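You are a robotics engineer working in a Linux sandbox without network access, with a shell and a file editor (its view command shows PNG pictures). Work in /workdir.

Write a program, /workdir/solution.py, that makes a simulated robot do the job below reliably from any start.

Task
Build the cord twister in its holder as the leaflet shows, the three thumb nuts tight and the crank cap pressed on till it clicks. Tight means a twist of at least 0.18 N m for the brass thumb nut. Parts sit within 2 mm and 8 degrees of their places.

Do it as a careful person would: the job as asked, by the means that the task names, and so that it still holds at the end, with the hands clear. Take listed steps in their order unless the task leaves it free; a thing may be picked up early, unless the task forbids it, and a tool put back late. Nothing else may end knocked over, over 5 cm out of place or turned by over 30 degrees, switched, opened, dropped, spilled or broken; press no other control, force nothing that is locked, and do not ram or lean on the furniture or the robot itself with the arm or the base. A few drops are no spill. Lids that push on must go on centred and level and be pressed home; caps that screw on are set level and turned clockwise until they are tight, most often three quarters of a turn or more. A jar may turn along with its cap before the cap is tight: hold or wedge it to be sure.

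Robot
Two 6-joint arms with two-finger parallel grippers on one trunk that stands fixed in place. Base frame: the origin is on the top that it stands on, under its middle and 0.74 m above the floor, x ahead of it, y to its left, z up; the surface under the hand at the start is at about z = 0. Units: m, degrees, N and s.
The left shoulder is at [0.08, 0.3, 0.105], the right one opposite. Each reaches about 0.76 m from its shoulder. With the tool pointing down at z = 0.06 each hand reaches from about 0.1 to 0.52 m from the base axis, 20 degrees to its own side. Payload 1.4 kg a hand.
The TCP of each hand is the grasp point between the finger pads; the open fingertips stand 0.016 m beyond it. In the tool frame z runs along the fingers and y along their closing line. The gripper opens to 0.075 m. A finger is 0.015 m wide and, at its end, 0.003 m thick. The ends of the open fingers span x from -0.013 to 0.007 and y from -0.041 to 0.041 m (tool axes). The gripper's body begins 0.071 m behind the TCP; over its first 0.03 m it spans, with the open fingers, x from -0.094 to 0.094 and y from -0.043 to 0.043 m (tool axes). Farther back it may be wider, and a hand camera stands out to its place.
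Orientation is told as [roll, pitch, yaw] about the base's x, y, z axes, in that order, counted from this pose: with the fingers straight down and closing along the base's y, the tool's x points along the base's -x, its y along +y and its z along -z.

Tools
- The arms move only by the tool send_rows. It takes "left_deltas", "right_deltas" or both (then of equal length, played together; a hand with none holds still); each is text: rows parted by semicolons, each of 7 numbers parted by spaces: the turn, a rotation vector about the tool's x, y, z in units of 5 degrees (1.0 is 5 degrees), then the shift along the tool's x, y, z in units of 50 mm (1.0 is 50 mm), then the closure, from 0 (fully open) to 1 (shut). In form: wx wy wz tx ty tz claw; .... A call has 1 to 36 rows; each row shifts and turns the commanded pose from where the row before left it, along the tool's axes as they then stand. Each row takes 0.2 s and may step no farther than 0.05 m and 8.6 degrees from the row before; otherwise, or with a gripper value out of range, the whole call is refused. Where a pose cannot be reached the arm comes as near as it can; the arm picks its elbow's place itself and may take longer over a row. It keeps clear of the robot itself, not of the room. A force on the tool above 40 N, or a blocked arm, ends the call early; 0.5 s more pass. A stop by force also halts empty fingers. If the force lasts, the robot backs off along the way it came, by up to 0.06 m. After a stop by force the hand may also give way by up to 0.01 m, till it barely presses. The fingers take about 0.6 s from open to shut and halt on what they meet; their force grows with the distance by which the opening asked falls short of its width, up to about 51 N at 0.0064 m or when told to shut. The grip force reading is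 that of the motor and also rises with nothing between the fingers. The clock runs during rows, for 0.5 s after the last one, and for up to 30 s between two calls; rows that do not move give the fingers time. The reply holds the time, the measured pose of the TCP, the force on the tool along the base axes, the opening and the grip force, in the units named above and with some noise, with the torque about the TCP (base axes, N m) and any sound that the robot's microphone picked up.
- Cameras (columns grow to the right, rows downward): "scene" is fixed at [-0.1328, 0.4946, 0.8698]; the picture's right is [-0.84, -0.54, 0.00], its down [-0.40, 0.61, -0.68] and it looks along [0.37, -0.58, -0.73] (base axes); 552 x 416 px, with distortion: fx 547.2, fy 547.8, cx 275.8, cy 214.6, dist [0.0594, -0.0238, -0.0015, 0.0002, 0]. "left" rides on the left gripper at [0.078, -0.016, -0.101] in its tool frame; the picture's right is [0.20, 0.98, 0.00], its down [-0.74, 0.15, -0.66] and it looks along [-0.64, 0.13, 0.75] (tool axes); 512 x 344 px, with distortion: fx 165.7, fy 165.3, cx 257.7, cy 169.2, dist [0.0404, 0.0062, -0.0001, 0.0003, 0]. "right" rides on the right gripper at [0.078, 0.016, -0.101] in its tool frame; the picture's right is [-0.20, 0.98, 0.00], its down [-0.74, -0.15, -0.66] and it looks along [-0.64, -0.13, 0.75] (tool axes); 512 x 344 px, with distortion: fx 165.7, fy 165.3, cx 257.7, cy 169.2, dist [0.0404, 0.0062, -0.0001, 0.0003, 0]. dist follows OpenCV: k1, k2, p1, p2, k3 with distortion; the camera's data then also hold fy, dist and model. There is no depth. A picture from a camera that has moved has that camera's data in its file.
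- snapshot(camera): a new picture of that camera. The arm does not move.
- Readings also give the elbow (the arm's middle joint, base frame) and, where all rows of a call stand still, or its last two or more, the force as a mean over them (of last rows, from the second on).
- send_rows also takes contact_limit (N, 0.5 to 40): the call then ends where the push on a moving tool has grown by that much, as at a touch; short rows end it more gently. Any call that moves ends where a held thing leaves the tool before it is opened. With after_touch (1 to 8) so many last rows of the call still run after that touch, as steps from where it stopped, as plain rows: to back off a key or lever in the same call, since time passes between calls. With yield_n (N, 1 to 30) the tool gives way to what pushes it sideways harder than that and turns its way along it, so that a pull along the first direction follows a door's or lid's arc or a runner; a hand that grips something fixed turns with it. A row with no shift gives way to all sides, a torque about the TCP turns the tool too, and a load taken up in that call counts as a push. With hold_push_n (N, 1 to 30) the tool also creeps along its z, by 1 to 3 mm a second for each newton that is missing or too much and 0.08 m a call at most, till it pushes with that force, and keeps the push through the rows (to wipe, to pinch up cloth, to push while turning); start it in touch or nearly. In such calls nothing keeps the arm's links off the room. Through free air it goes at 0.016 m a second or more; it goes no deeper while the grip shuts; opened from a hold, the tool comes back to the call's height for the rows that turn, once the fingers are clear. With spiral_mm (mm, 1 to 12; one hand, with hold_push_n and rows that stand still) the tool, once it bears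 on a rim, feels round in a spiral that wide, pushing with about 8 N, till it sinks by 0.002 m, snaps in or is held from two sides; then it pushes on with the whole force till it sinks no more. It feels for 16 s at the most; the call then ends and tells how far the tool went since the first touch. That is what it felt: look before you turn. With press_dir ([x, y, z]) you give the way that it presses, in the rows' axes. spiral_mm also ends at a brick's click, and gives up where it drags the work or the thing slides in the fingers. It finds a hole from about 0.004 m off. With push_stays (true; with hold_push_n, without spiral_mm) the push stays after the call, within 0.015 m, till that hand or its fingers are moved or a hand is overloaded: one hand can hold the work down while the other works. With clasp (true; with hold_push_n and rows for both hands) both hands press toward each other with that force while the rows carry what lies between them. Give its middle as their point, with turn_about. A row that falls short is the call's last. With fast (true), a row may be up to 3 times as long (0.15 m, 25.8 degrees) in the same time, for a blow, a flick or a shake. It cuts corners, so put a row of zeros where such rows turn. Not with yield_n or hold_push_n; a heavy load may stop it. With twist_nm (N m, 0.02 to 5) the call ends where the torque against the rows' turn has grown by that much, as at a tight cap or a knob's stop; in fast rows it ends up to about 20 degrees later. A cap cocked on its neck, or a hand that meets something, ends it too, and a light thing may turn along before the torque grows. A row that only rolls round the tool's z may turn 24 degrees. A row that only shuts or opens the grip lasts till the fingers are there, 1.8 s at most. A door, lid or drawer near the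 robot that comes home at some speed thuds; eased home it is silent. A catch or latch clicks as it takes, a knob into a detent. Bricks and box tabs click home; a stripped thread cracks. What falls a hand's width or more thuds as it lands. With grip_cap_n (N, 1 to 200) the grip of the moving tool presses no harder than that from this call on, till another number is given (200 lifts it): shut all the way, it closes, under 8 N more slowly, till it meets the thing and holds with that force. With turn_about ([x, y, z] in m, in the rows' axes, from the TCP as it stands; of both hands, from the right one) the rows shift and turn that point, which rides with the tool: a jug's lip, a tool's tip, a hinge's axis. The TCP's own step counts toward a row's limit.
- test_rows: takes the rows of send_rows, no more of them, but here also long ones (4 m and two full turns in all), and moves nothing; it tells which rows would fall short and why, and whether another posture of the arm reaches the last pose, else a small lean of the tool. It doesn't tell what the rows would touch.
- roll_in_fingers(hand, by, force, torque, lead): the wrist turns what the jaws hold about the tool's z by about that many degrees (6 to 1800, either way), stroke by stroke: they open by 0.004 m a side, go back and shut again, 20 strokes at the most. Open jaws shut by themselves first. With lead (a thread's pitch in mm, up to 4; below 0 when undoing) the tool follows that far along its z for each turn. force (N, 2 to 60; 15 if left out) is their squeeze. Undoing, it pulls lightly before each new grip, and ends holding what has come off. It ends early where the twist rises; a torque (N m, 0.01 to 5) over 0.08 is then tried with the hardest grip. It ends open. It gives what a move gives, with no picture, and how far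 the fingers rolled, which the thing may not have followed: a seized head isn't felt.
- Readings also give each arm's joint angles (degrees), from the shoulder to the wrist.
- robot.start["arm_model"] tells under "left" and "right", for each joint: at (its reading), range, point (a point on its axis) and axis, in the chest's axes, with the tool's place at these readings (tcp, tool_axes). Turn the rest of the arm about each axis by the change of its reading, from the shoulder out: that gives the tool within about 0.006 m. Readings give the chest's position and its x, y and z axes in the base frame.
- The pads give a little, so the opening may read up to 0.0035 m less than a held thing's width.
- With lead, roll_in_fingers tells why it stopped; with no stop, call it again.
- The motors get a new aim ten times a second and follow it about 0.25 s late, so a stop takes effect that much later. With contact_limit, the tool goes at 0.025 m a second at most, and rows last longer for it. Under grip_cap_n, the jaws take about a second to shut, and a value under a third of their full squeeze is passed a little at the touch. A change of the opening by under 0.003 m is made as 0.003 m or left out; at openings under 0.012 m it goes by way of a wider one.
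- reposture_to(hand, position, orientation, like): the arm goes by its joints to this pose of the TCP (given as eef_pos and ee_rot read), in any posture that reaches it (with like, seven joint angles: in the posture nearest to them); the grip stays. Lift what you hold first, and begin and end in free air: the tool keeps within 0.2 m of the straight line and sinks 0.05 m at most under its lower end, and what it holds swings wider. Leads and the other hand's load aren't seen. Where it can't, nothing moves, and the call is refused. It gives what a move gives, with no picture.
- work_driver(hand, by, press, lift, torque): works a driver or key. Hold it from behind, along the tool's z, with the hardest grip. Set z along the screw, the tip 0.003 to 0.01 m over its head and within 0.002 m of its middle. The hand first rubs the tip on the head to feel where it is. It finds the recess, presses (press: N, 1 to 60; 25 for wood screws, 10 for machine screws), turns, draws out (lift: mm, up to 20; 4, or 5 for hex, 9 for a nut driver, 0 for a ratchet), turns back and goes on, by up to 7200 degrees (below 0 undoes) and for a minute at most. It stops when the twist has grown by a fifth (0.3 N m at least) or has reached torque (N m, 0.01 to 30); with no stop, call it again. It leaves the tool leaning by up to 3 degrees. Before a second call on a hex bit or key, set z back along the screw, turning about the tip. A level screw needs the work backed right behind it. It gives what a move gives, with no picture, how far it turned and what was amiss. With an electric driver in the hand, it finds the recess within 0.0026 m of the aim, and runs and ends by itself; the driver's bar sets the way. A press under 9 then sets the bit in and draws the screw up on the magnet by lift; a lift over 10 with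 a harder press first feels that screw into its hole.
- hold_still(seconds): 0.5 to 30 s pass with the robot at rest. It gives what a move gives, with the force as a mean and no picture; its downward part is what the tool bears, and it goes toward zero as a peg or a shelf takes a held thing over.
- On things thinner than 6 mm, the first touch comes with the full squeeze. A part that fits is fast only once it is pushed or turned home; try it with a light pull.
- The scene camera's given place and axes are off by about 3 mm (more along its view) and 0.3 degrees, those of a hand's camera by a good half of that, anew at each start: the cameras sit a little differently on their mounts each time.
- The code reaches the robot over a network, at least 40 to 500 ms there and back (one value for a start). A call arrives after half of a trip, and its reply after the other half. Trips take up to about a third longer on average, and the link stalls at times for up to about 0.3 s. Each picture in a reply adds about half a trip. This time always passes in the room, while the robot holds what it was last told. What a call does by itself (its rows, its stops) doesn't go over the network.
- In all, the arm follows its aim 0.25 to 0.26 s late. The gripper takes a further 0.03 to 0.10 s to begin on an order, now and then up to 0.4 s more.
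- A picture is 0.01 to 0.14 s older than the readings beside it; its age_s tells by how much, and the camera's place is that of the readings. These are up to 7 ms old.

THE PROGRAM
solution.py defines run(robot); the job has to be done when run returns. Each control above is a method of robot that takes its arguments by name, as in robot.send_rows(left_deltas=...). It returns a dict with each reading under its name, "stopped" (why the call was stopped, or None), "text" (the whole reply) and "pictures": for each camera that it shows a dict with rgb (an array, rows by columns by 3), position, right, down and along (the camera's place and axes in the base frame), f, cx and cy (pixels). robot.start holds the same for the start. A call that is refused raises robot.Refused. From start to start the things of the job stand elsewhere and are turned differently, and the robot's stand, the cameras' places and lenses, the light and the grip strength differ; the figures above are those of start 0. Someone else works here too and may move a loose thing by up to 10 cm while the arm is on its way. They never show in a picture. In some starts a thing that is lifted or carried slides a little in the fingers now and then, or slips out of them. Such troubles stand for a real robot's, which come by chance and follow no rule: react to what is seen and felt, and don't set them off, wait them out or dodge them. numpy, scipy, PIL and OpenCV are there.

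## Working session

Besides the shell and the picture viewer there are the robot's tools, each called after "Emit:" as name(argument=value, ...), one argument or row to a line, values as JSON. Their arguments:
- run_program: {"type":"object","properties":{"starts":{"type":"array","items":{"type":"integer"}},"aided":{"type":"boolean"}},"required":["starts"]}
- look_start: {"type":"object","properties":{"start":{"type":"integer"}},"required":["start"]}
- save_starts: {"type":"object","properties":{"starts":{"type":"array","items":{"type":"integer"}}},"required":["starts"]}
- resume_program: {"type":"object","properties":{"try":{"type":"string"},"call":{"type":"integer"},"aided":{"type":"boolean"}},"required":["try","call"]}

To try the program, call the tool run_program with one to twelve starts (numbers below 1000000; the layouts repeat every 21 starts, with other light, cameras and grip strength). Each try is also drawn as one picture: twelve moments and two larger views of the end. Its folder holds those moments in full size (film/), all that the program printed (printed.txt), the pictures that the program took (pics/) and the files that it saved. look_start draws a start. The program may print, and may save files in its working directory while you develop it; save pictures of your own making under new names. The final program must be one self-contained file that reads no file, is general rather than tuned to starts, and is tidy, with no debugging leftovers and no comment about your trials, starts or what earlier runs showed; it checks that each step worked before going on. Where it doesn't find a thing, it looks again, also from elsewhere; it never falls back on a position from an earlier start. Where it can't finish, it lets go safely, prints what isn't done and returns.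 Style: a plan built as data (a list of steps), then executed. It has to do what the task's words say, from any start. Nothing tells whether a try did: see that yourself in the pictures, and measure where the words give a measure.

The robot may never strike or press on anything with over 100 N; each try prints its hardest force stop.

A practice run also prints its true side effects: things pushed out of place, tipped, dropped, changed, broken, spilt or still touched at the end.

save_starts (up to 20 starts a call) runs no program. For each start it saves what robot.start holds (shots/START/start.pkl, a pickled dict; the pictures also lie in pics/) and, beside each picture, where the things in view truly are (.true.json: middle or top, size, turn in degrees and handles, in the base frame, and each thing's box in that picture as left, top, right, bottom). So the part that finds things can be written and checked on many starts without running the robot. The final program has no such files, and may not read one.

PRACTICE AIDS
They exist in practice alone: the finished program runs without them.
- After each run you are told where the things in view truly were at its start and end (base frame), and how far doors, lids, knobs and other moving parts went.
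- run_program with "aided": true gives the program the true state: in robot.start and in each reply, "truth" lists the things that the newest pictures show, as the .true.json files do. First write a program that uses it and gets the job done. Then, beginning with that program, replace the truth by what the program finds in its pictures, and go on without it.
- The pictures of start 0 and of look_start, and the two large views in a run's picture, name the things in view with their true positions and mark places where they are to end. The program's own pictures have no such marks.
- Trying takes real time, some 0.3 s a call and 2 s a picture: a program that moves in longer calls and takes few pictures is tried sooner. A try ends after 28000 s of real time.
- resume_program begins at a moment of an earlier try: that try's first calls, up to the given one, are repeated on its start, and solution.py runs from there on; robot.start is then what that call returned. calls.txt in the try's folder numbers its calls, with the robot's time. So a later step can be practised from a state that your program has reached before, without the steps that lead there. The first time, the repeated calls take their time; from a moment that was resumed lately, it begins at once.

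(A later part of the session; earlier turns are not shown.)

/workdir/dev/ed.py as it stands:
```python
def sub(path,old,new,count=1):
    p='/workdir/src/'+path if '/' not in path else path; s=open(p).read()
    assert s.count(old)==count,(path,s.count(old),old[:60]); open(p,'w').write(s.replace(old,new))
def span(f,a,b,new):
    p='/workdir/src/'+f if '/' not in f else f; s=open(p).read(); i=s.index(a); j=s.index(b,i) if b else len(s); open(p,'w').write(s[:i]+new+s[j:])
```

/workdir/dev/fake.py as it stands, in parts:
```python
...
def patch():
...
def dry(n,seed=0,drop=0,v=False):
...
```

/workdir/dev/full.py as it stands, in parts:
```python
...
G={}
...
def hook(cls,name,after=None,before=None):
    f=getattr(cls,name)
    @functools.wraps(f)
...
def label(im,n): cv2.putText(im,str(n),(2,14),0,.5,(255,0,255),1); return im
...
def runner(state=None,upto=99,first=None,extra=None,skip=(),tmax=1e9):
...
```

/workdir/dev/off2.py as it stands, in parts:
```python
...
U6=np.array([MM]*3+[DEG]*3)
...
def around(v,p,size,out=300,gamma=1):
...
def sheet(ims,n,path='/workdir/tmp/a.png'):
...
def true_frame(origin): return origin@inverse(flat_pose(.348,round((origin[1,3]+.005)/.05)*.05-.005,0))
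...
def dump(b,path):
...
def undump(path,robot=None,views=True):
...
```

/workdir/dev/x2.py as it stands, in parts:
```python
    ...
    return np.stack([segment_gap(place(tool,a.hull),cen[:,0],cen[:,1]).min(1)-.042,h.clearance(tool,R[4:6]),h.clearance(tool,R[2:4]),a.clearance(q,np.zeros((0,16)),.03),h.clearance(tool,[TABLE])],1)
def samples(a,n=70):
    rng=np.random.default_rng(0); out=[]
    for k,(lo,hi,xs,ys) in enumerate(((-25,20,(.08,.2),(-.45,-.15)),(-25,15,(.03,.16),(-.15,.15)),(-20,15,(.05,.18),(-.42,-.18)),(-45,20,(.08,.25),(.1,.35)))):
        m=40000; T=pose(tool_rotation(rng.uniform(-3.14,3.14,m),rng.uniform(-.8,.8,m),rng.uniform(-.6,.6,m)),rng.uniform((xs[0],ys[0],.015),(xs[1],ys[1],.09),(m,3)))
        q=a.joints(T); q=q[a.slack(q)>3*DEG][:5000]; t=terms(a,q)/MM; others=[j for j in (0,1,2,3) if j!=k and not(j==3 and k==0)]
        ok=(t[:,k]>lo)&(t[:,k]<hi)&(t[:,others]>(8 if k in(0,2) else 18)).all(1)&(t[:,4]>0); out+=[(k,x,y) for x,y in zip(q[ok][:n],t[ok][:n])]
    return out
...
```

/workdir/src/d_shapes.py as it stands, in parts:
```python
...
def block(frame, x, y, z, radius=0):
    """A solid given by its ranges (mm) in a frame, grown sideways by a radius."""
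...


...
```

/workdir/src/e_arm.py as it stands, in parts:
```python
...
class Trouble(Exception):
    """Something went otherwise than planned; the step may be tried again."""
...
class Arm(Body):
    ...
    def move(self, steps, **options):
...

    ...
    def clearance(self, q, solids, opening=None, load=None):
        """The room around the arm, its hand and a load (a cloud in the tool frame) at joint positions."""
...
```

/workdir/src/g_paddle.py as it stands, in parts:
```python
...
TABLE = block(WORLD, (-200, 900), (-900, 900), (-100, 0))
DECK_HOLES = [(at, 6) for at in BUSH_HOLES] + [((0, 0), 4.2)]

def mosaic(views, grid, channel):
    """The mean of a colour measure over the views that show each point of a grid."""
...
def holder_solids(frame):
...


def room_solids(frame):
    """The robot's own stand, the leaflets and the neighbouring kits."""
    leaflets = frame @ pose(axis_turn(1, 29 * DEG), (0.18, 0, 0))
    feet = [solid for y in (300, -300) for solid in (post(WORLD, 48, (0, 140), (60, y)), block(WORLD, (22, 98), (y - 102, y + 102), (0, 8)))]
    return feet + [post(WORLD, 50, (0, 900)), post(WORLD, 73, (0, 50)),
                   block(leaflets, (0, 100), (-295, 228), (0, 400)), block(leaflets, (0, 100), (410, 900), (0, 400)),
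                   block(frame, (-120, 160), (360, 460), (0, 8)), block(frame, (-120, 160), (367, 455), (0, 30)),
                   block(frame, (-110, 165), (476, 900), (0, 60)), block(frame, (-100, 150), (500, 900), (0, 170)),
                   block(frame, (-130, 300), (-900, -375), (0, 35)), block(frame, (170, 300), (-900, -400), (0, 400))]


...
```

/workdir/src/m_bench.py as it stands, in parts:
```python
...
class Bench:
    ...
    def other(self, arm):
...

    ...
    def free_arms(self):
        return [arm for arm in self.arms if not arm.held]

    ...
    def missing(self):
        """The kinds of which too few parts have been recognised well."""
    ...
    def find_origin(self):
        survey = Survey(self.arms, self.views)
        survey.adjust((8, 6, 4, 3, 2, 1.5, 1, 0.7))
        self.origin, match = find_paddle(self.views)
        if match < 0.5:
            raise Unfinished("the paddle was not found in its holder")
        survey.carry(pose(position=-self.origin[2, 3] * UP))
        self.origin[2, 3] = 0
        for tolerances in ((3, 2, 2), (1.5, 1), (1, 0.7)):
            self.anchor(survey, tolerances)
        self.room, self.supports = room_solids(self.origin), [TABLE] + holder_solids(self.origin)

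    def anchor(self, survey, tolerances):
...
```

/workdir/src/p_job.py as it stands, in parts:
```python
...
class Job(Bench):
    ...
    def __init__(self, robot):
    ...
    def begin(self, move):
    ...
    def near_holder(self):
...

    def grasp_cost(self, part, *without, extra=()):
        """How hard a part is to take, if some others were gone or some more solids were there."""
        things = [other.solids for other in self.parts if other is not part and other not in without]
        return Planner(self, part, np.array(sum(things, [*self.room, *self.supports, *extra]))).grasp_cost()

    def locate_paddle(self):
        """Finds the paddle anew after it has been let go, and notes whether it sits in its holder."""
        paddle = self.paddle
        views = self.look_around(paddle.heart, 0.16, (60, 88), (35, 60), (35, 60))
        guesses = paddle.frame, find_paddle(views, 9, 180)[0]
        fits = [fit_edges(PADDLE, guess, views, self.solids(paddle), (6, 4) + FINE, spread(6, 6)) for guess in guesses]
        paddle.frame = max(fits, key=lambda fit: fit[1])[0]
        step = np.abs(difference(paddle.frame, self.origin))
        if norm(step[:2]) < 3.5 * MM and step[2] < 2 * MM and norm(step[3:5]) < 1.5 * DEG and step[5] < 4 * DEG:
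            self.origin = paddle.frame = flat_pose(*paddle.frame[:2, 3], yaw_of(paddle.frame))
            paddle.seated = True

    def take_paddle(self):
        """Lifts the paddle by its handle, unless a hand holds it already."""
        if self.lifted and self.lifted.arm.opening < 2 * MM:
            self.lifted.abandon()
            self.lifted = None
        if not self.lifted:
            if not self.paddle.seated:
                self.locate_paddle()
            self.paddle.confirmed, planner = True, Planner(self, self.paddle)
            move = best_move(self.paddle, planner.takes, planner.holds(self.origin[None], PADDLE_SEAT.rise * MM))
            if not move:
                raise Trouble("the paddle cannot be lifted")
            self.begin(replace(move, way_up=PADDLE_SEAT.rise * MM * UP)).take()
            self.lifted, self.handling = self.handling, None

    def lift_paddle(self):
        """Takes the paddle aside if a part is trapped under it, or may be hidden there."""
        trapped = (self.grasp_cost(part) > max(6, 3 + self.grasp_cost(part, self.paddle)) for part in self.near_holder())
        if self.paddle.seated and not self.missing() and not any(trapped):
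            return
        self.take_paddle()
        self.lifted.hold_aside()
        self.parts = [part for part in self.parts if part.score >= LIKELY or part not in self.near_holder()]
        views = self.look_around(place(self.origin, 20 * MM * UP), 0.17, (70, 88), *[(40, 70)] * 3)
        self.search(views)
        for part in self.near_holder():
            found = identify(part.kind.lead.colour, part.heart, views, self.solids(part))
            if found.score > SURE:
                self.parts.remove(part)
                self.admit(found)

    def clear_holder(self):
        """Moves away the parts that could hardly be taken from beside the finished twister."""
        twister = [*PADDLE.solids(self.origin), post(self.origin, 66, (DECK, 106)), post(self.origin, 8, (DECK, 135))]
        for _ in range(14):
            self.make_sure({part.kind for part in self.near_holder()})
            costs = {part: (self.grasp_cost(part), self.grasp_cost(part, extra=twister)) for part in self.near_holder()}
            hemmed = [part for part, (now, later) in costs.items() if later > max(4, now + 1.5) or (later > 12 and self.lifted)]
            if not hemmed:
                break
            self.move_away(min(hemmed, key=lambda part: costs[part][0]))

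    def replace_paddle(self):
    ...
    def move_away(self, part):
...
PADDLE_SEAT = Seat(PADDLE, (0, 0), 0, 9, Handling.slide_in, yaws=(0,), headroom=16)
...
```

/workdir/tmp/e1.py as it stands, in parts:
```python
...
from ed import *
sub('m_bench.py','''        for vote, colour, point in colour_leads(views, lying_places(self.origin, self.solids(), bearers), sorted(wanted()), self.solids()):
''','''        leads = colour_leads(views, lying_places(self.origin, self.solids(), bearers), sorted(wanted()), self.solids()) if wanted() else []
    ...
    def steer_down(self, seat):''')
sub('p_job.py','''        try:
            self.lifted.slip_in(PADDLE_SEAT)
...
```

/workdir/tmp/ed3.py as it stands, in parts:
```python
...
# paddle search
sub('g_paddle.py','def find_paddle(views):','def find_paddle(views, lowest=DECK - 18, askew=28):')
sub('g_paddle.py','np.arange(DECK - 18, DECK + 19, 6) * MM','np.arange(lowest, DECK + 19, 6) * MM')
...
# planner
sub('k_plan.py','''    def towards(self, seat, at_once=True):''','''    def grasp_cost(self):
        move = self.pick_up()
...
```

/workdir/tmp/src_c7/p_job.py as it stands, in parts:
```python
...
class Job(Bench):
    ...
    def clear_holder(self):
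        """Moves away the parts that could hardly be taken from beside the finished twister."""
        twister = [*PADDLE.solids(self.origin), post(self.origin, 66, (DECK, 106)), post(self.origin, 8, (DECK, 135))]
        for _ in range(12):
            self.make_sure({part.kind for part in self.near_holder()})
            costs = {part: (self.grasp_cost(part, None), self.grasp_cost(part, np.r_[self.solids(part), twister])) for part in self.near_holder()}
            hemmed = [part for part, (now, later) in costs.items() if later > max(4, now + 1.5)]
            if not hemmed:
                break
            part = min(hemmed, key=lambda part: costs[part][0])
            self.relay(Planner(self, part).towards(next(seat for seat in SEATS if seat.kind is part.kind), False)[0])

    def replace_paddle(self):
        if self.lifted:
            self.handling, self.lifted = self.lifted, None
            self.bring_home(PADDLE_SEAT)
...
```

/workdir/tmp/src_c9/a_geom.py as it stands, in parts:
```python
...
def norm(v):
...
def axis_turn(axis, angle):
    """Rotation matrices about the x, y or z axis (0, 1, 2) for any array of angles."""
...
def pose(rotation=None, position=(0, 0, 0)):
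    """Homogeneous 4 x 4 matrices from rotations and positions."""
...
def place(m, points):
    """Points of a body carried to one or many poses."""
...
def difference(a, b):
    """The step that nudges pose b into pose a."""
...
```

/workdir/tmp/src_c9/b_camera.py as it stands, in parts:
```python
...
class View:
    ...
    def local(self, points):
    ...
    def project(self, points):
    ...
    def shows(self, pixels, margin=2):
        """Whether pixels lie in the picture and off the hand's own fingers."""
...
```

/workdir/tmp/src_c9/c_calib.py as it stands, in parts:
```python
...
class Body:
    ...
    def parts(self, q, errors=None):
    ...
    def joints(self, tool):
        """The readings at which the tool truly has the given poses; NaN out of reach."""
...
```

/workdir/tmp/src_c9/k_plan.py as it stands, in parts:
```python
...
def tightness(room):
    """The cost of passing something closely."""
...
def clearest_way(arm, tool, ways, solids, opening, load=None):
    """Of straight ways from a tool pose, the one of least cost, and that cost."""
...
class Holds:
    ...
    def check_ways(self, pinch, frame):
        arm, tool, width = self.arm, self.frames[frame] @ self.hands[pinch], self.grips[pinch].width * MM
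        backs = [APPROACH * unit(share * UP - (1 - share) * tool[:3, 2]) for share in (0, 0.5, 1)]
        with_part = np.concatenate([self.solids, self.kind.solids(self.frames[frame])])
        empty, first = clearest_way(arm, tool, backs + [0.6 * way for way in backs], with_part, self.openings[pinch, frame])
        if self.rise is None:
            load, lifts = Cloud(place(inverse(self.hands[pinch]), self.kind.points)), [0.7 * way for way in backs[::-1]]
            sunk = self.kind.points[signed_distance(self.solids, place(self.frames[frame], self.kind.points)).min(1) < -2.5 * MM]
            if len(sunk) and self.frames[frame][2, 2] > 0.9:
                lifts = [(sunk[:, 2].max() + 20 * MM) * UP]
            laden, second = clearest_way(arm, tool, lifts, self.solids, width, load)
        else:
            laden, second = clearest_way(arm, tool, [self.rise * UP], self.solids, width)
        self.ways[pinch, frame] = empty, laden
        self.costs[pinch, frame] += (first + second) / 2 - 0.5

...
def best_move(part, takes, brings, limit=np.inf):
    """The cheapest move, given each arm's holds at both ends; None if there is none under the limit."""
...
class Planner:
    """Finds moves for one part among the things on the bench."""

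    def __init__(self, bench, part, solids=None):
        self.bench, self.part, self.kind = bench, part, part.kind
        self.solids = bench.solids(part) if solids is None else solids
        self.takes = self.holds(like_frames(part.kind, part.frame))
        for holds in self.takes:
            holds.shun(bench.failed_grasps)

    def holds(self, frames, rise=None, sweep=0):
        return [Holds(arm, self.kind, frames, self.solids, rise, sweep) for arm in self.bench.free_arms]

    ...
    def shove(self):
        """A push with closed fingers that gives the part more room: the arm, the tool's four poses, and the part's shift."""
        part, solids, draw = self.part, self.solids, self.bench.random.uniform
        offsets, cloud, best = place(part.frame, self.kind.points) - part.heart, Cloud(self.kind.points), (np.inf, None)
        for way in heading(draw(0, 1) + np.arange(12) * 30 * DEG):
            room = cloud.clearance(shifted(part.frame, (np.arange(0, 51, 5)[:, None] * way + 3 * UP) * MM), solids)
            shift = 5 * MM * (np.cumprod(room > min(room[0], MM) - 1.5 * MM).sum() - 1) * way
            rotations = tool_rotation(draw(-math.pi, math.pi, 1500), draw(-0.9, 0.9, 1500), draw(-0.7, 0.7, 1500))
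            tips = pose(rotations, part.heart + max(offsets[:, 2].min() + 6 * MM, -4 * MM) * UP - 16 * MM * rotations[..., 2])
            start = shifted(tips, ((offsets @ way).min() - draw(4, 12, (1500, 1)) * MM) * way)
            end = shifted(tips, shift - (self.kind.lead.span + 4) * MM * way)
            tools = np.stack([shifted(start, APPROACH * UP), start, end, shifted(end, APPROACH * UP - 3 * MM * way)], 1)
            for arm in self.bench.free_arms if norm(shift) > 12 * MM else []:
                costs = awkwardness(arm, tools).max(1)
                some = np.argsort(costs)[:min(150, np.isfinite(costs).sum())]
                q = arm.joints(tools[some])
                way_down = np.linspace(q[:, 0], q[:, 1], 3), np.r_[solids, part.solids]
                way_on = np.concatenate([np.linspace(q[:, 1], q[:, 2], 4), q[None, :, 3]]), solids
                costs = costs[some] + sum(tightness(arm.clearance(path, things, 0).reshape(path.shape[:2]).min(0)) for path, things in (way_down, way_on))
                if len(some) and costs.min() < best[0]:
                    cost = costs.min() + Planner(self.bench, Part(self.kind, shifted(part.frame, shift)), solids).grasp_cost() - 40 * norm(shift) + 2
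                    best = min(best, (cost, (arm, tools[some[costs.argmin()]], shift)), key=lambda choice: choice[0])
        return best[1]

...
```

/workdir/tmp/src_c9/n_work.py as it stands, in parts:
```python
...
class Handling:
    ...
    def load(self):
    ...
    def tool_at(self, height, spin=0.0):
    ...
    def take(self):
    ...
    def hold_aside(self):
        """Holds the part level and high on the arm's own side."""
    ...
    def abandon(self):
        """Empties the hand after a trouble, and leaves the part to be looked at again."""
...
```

```bash
cd /workdir; export OMP_NUM_THREADS=1 OPENBLAS_NUM_THREADS=1;  tail -n 30 tmp/fa.txt tmp/fb.txt | grep -v "SHOVE\|TROUBLE" | cut -c1-250; pkill -f fake.py
python - <<'E'
import sys;sys.path.insert(0,'dev')
from ed import *
sub('k_plan.py','''    def __init__(self, bench, part, solids=None):
        self.bench, self.part, self.kind = bench, part, part.kind
''','''    def __init__(self, bench, part, solids=None, arms=None):
        self.bench, self.part, self.kind, self.arms = bench, part, part.kind, arms or bench.free_arms
''')
sub('k_plan.py','for arm in self.bench.free_arms]','for arm in self.arms]')
sub('k_plan.py','for arm in self.bench.free_arms if','for arm in self.arms if')
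span('p_job.py','''    def grasp_cost(self, part, *without, extra=()):''','''    def locate_paddle''','''    def grasp_cost(self, part, *without, extra=(), arms=None):
        """How hard a part is to take, if some others were gone or some more solids were there."""
        things = [other.solids for other in self.parts if other is not part and other not in without]
        return Planner(self, part, np.array(sum(things, [*self.room, *self.supports, *extra])), arms).grasp_cost()

''')
span('p_job.py','''    def take_paddle(self):''','''        self.parts = [part for part in self.parts if part.score >= LIKELY or''','''    def paddle_lift(self, arms=None):
        planner = Planner(self, self.paddle, arms=arms)
        return best_move(self.paddle, planner.takes, planner.holds(self.origin[None], PADDLE_SEAT.rise * MM))

    def take_paddle(self, arms=None):
        """Lifts the paddle by its handle, unless a hand holds it already."""
        if self.lifted and self.lifted.arm.opening < 2 * MM:
            self.lifted.abandon()
            self.lifted = None
        if not self.lifted:
            if not self.paddle.seated:
                self.locate_paddle()
            self.paddle.confirmed, move = True, self.paddle_lift(arms) or self.paddle_lift()
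            if not move:
                raise Trouble("the paddle cannot be lifted")
            self.begin(replace(move, way_up=PADDLE_SEAT.rise * MM * UP)).take()
            self.lifted, self.handling = self.handling, None

    def uncover(self, parts):
        """Has the paddle held aside by the hand that is less needed for some parts."""
        def cost(arm):
            lift = self.paddle_lift([arm])
            return (lift.cost if lift else 99) + sum(self.grasp_cost(part, self.paddle, arms=[self.other(arm)]) for part in parts)

        self.take_paddle(None if self.lifted else [min(self.arms, key=cost)])
        self.lifted.hold_aside()

    def lift_paddle(self):
        """Takes the paddle aside if a part is trapped under it, or may be hidden there."""
        trapped = [part for part in self.near_holder() if self.grasp_cost(part) > max(6, 3 + self.grasp_cost(part, self.paddle))]
        if self.paddle.seated and not self.missing() and not trapped:
            return
        self.uncover(trapped)
''')
sub('p_job.py','''            self.move_away(min(hemmed, key=lambda part: costs[part][0]))
''','''            part = min(hemmed, key=lambda part: costs[part][0])
            if self.lifted and costs[part][0] > 12 > 4 + self.grasp_cost(part, self.paddle, arms=[self.lifted.arm]):
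                self.replace_paddle()
                self.uncover([part])
            self.move_away(part)
''')
E
(timeout 500 python dev/fake.py 40,41,32,47,25,27 0 0 > tmp/fa.txt 2>&1 &) ; (timeout 500 python dev/fake.py 51,45,37,38,43,33 0 0 > tmp/fb.txt 2>&1 &); sleep 150;  cat tmp/fa.txt tmp/fb.txt | cut -c1-250 | head -30
```

```text
==> tmp/fa.txt <==
== 36 0 True 16 t986 cpu39 LIFTr nu4r bu1 bu1 bu2 pi-0r pi2 pi-0r pi0 pi2 dr0 sp0 sp-0 sp-0 co-0 nu-0 nu3 nu-0 r180 r210 r210 cr0 ca0

==> tmp/fb.txt <==
== 39 0 True 16 t1077 cpu36 LIFTr sp-1r nu-0r pi3r bu1 bu1 bu1 pi3 pi1 pi0 dr0 sp0 sp-0 sp-0 co1 nu-0 nu0 nu-0 r90 r180 r210 cr5r cr0 ca0
  35    66 FAILED clear the holder it went wrong too often
== 40 0 False 16 t109 cpu40 LIFTr nu1r caX caX caX caX caX caX caX caX
== 41 0 True 16 t1053 cpu53 LIFTr nu-0r sp0r bu1 bu1 bu3 pi-1r pi2 pi-0r pi0 pi1 dr0 sp0 sp-0 sp-0 co0 nu-0 nu-0 nu-0 r120 r210 r210 cr0r cr0 ca0
 331   501 SHOVE spacer[ 225 -273   14] t0 s0.80 None 1s
 331   501 TROUBLE spacer 3: a spacer cannot be reached where it lies
 331   501 SHOVE spacer[ 225 -273   14] t0 s0.80 None 1s
 331   501 TROUBLE spacer 3: a spacer cannot be reached where it lies
 331   501 SHOVE spacer[ 225 -273   14] t0 s0.80 None 1s
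 331   501 TROUBLE spacer 3: a spacer cannot be reached where it lies
 331   501 SHOVE spacer[ 225 -273   14] t0 s0.80 None 1s
 331   501 TROUBLE spacer 3: a spacer cannot be reached where it lies
 331   501 SHOVE spacer[ 225 -273   14] t0 s0.80 None 1s
 331   501 TROUBLE spacer 3: a spacer cannot be reached where it lies
 331   501 SHOVE spacer[ 225 -273   14] t0 s0.80 None 1s
 331   501 TROUBLE spacer 3: a spacer cannot be reached where it lies
 331   501 SHOVE spacer[ 225 -273   14] t0 s0.80 None 1s
 331   501 TROUBLE spacer 3: a spacer cannot be reached where it lies
 331   501 SHOVE spacer[ 225 -273   14] t0 s0.80 None 1s
 331   501 TROUBLE spacer 3: a spacer cannot be reached where it lies
 331   501 FAILED spacer 3 it went wrong too often
== 40 0 False 16 t504 cpu92 LIFTl nu-0r ca1r bu1 bu1 bu-0r bu1 pi-1r pi2 pi0 pi-0r pi0 dr0 sp-0 sp-0 spX spX spX spX spX spX spX spX
 593  1030 TROUBLE crank cap: a crank cap has slid too far in the fingers
 611  1055 TROUBLE crank cap: a crank cap has slid too far in the fingers
 629  1080 TROUBLE crank cap: a crank cap has slid too far in the fingers
 647  1105 TROUBLE crank cap: a crank cap has slid too far in the fingers
 665  1130 TROUBLE crank cap: a crank cap has slid too far in the fingers
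 683  1156 TROUBLE crank cap: a crank cap has slid too far in the fingers
 701  1180 TROUBLE crank cap: a crank cap has slid too far in the fingers
 719  1206 TROUBLE crank cap: a crank cap has slid too far in the fingers
 719  1206 FAILED crank cap it went wrong too often
== 51 0 False 16 t1224 cpu119 bu1 bu1 bu1 pi0r pi2 pi1 pi6r pi0 dr0 sp0 sp-0 sp-0 co1 nu-0 nu0 nu0 l90 r150 r210 cr1 ca1r ca5r ca5 ca5 ca5 ca8 ca5 ca5 ca5 ca8
```

```bash
cd /workdir; export OMP_NUM_THREADS=1 OPENBLAS_NUM_THREADS=1
python - <<'E'
import sys;sys.path.insert(0,'dev')
from full import *
b=undump('tmp/bench_40.pkl'); G['job']=b; b.parts=[b.paddle]; p=place(b.origin,(.225,-.273,.014)); print(b.origin[:3,3],[ (t['name'],t['centre'],t.get('size')) for t in b.truth if 'eaflet' in t['name'] or 'spacer' in t['name']])
V=sorted([v for v in b.views if v.local(p)[2]>.03 and v.shows(v.project(p),3)],key=lambda v:norm(v.eye-p))[:3]
ims=[]
for v in V:
    im,d=around(v,p,.3,340); d(p[None],(0,0,255),2); ims.append(im)
sc=cv2.imread('shots/19/pics/000_scene.png'); ims.append(cv2.resize(sc[60:260,300:500],(340,340)))
sheet(ims,4)
for n in (42,43,44,45,25,47,27,49,50,51,52,32,33,13,14,36,37,38,39,40,41):
    D=pickle.load(open('tmp/bench_%d.pkl'%n,'rb')); print(n%21,(D['origin'][:2,3]/MM).round(),[((np.array(t['centre'])-true_frame(D['origin']).dot([0,0,0,1])[:3]*0)[:2]/MM-(348,round((D['origin'][1,3]+.005)/.05)*50-5)).round().tolist() for t in D['truth'] if 'eaflet' in t['name']],end='; ')
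E
cat tmp/fa.txt tmp/fb.txt | grep == | cut -c1-250
```

```text
[ 0.3 -0.2  0. ] [('spacer', [0.233, -0.329, 0.022], [0.014, 0.014, 0.028]), ('spacer', [0.49, -0.216, 0.014], [0.014, 0.014, 0.028]), ('spacer', [0.573, -0.428, 0.014], [0.014, 0.014, 0.028]), ('twister leaflet', [0.635, -0.15, 0.133], [0.42, 0.193, 0.265])]
0 [ 349. -146.] []; 1 [341. -56.] [[289.0, -16.0]]; 2 [337. -49.] []; 3 [ 342. -253.] []; 4 [ 347. -152.] [[284.0, 8.0]]; 5 [341. -52.] []; 6 [344. -54.] []; 7 [339. -59.] []; 8 [341. -65.] []; 9 [347. -46.] []; 10 [ 336. -163.] []; 11 [337. -48.] []; 12 [ 341. -105.] []; 13 [ 349. -109.] []; 14 [342. -60.] []; 15 [ 349. -153.] [[287.0, -51.0]]; 16 [ 335. -170.] []; 17 [348. -52.] [[282.0, 18.0]]; 18 [348. -56.] [[281.0, 0.0]]; 19 [ 349. -160.] [[287.0, 5.0]]; 20 [347. -66.] [[282.0, 5.0]]; == 40 0 False 16 t504 cpu92 LIFTl nu-0r ca1r bu1 bu1 bu-0r bu1 pi-1r pi2 pi0 pi-0r pi0 dr0 sp-0 sp-0 spX spX spX spX spX spX spX spX
== 41 0 True 16 t1053 cpu56 LIFTr nu-0r sp0r bu1 bu1 bu3 pi-1r pi2 pi-0r pi0 pi1 dr0 sp0 sp-0 sp-0 co0 nu-0 nu-0 nu-0 r120 r210 r210 cr0r cr0 ca0
== 51 0 False 16 t1224 cpu119 bu1 bu1 bu1 pi0r pi2 pi1 pi6r pi0 dr0 sp0 sp-0 sp-0 co1 nu-0 nu0 nu0 l90 r150 r210 cr1 ca1r ca5r ca5 ca5 ca5 ca8 ca5 ca5 ca5 ca8
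```

View /workdir/tmp/a.png

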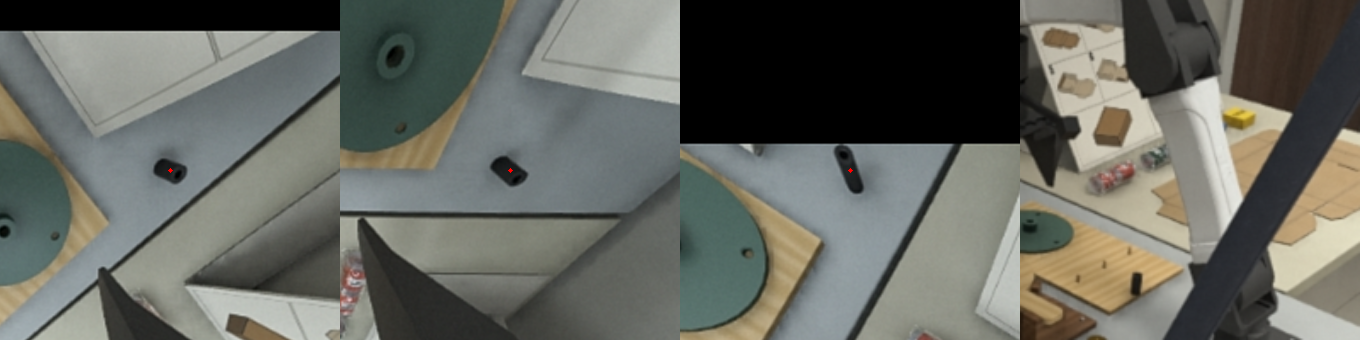

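```bash
cd /workdir; export OMP_NUM_THREADS=1 OPENBLAS_NUM_THREADS=1; pkill -f fake.py; cat tmp/fa.txt tmp/fb.txt | grep == | cut -c1-250 | tail -n +4
python - <<'E'
import sys;sys.path.insert(0,'dev')
from ed import *
span('g_paddle.py','def room_solids(frame):','''    feet = [''','''def find_leaflet(views, frame):
    """How far to the left of the holder the middle of the white leaflet stands (mm)."""
    across, up = np.meshgrid(np.arange(-400, 360, 4), np.arange(12, 120, 8), indexing="ij")
    face = place(frame @ LEAFLET, np.stack([0 * up, across, up], -1) * MM)
    white = mosaic(views, face, lambda image: image.min(-1)).mean(1)
    ends = np.r_[-np.ones(5), np.ones(5), np.zeros(95), np.ones(5), -np.ones(5)]
    return across[np.correlate(white, ends).argmax() + 57, 0]


def room_solids(frame, leaflet=(-295, 228)):
    """The robot's own stand, the leaflets and the neighbouring kits."""
    leaflets = frame @ LEAFLET
''')
sub('g_paddle.py','block(leaflets, (0, 100), (-295, 228), (0, 400))','block(leaflets, (0, 100), leaflet, (0, 400))')
sub('g_paddle.py','''DECK_HOLES = [''','''LEAFLET = pose(axis_turn(1, 29 * DEG), (0.18, 0, 0))
DECK_HOLES = [''')
from full import *
for n in (42,43,44,45,25,47,27,49,50,51,52,32,33,13,14,36,37,38,39,40,41):
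    b=undump('tmp/bench_%d.pkl'%n); print(n%21,find_leaflet(b.views,b.origin),[round(t['centre'][1]/MM-(round((b.origin[1,3]+.005)/.05)*50-5)) for t in b.truth if 'eaflet' in t['name']],end='; ')
E
```

```text
== 45 0 True 16 t938 cpu59 bu1 bu1 bu1r bu1 pi-1r pi1 pi3 pi2 dr0 sp-0r sp4 sp-0 sp-0 co-0 nu-0 nu-0 nu0 r240 r210 r240 cr2r cr1 ca0
0 0 []; 1 -12 [-16]; 2 32 []; 3 -64 []; 4 112 [8]; 5 72 []; 6 -12 []; 7 0 []; 8 116 []; 9 -4 []; 10 0 []; 11 0 []; 12 -48 []; 13 -36 []; 14 0 []; 15 -52 [-51]; 16 92 []; 17 20 [18]; 18 0 [0]; 19 8 [5]; 20 4 [5]; 
```

```bash
cd /workdir; export OMP_NUM_THREADS=1 OPENBLAS_NUM_THREADS=1
cat > tmp/t103.py <<'E'
import sys;sys.path.insert(0,'dev')
from full import *
ims=[]
for n in (44,45,25,47,50,33,37,40):
    b=undump('tmp/bench_%d.pkl'%n); across, up = np.meshgrid(np.arange(-400, 360, 2), np.arange(0, 200, 2), indexing="ij")
    face = place(b.origin @ LEAFLET, np.stack([0 * up, across, up], -1) * MM)
    ims.append(label(np.ascontiguousarray(np.stack([mosaic(b.views,face,lambda im:im[...,c]) for c in (2,1,0)],-1).transpose(1,0,2)[::-1].astype(np.uint8)),n%21))
sheet([cv2.resize(i,None,fx=1.5,fy=1.5) for i in ims],2)
E
python tmp/t103.py
```

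```text
(no output)
```

View /workdir/tmp/a.png

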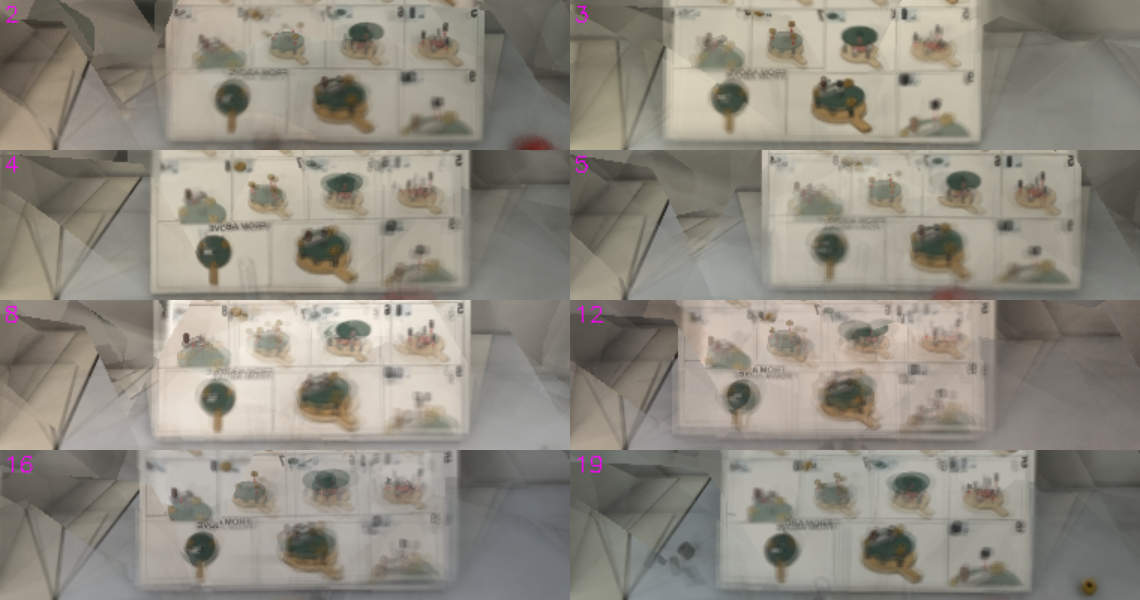

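```bash
cd /workdir; export OMP_NUM_THREADS=1 OPENBLAS_NUM_THREADS=1
python - <<'E'
import sys;sys.path.insert(0,'dev')
from ed import *
span('g_paddle.py','def find_leaflet(views, frame):','''def room_solids''','''def find_leaflet(views, frame):
    """How far to the left of the holder the leaflet's middle stands (mm), by the two dark prints in its lowest row."""
    across, up = np.meshgrid(np.arange(-400, 400, 4), np.arange(48, 84, 6), indexing="ij")
    white = mosaic(views, place(frame @ LEAFLET, np.stack([0 * up, across, up], -1) * MM), lambda image: image.min(-1)).mean(1)
    along = np.arange(-200, 201, 4)
    prints = (np.abs(along + 125) < 22) | (np.abs(along - 17) < 40)
    return across[np.correlate(white, prints.mean() - prints).argmax() + len(along) // 2, 0]


''')
sub('g_paddle.py','def room_solids(frame, leaflet=(-295, 228)):','def room_solids(frame, leaflet=0):')
sub('g_paddle.py','block(leaflets, (0, 100), leaflet, (0, 400))','block(leaflets, (0, 100), (leaflet - 222, leaflet + 222), (0, 400))')
sub('m_bench.py','''        self.room, self.supports = room_solids(self.origin), [TABLE] + holder_solids(self.origin)
        for kind''','''        self.lay_out()
        for kind''')
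sub('m_bench.py','''        self.room, self.supports = room_solids(self.origin), [TABLE] + holder_solids(self.origin)
''','''        self.lay_out()

    def lay_out(self):
        self.room = room_solids(self.origin, find_leaflet(self.views, self.origin))
        self.supports = [TABLE] + holder_solids(self.origin)
''')
from full import *
for n in (42,43,44,45,25,47,27,49,50,51,52,32,33,13,14,36,37,38,39,40,41):
    b=undump('tmp/bench_%d.pkl'%n); y=find_leaflet(b.views,b.origin); print(n%21,y,[round(t['centre'][1]/MM-(round((b.origin[1,3]+.005)/.05)*50-5)) for t in b.truth if 'eaflet' in t['name']],end='; ')
    b.room=room_solids(b.origin,y); dump(b,'tmp/bench_%d.pkl'%n)
E
cat > tmp/t104.py <<'E'
import sys;sys.path.insert(0,'dev')
from fake import *
patch()
def m(s,o,x,t):
    if s.kind is CAP: print('cap',s.arm.side,difference(s.hand,s.move.hand)/U6,s.arm.opening,s.arm.joints(s.tool_at(0))/DEG,s.arm.joints(s.goal@s.move.hand)/DEG,s.arm.clearance(np.nan_to_num(s.arm.joints(s.tool_at(0))),s.around)); raise SystemExit if s.goal[2,3]>.1 else Trouble
hook(Handling,'measure',lambda s,o,x,t:s.kind is CAP and s.goal[2,3]>.1 and m(s,o,x,t))
dry(51,0,0)
E
(timeout 500 python dev/fake.py 40,47,32,25,27 0 0 > tmp/fa.txt 2>&1 &) ; python tmp/t104.py; cat tmp/fa.txt | cut -c1-250 | head
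```

```text
0 0 []; 1 -12 [-16]; 2 32 []; 3 -64 []; 4 8 [8]; 5 72 []; 6 -12 []; 7 0 []; 8 12 []; 9 -4 []; 10 0 []; 11 0 []; 12 -52 []; 13 -36 []; 14 0 []; 15 -48 [-51]; 16 -8 []; 17 20 [18]; 18 0 [0]; 19 4 [5]; 20 4 [5]; cap left [-0.  0. -0. -0.  0.  0.] 0.01400000000000004 [-35.7   6.1 117.2  -1.8 -49.7 -26.7] [-35.7   6.1 117.2  -1.8 -49.7 -26.7] [-0.]
== 40 0 True 16 t1033 cpu50 LIFTl nu-0r ca1r bu1 bu1 bu-0r bu1 pi-0r pi2 pi0 pi-0r pi0 dr0 sp-0 sp-0 sp1 co-0 nu-0 nu-0 nu-0 r180 r210 r210 cr0 ca0
```

```bash
cd /workdir; export OMP_NUM_THREADS=1 OPENBLAS_NUM_THREADS=1
python - <<'E'
import sys;sys.path.insert(0,'dev')
from ed import *
sub('k_plan.py','''            laden, second = clearest_way(arm, tool, [self.rise * UP], self.solids, width)
''','''            laden, second = clearest_way(arm, tool, [self.rise * UP], self.solids, width)
            second = max(second, tightness(arm.clearance(arm.joints(tool), self.solids, width)[0]))
''')
E
timeout 300 python dev/fake.py 51,37 0 0 | cut -c1-250 | head; cat tmp/fa.txt | cut -c1-250 | head; pkill -f fake.py
```

```text
== 51 0 True 16 t1055 cpu57 bu1 bu1 bu1 pi0r pi2 pi1 pi2r pi0 dr0 sp0 sp-0 sp-0 co1 nu-0 nu0 nu0 l90 r150 r210 cr1 ca1r ca7r ca5
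== 37 0 True 16 t1019 cpu47 LIFTl ca1r bu1 bu1 bu1 pi-0r pi2 pi4 pi0r pi1 dr0 sp-0 sp-0 sp-0 co-0 nu-0 nu4r nu1 nu-0 r210 r210 r240 cr-0 ca-0
== 40 0 True 16 t1033 cpu50 LIFTl nu-0r ca1r bu1 bu1 bu-0r bu1 pi-0r pi2 pi0 pi-0r pi0 dr0 sp-0 sp-0 sp1 co-0 nu-0 nu-0 nu-0 r180 r210 r210 cr0 ca0
 117   198 SHOVE bush[-266   67    9] t0 s0.80 None 2s
 117   198 TROUBLE bush 3: a brass bush cannot be reached where it lies
 117   198 SHOVE bush[-266   67    9] t0 s0.80 None 2s
 117   198 TROUBLE bush 3: a brass bush cannot be reached where it lies
 117   198 SHOVE bush[-266   67    9] t0 s0.80 None 2s
 117   198 TROUBLE bush 3: a brass bush cannot be reached where it lies
 117   198 SHOVE bush[-266   67    9] t0 s0.80 None 2s
 117   198 TROUBLE bush 3: a brass bush cannot be reached where it lies
 117   198 SHOVE bush[-266   67    9] t0 s0.80 None 2s
```

```bash
cd /workdir; export OMP_NUM_THREADS=1 OPENBLAS_NUM_THREADS=1
sed -i 's/(-25,15,(.03,.16),(-.15,.15))/(-22,12,(.07,.12),(-.04,.04))/; s/def samples(a,n=70)/def samples(a,n=100)/' dev/x2.py
python - <<'E'
import sys;sys.path.insert(0,'dev')
from x2 import *
b=undump('tmp/bench_36.pkl',views=False); t=time.time(); S=samples(b.arms[0]); print(np.bincount([s[0] for s in S]),time.time()-t)
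E
python -m pyflakes --version 2>/dev/null; cat src/*.py > tmp/all.py; python -c "import ast;ast.parse(open('tmp/all.py').read())"
```

```text
[100 100 100 100] 3.1561994552612305
```

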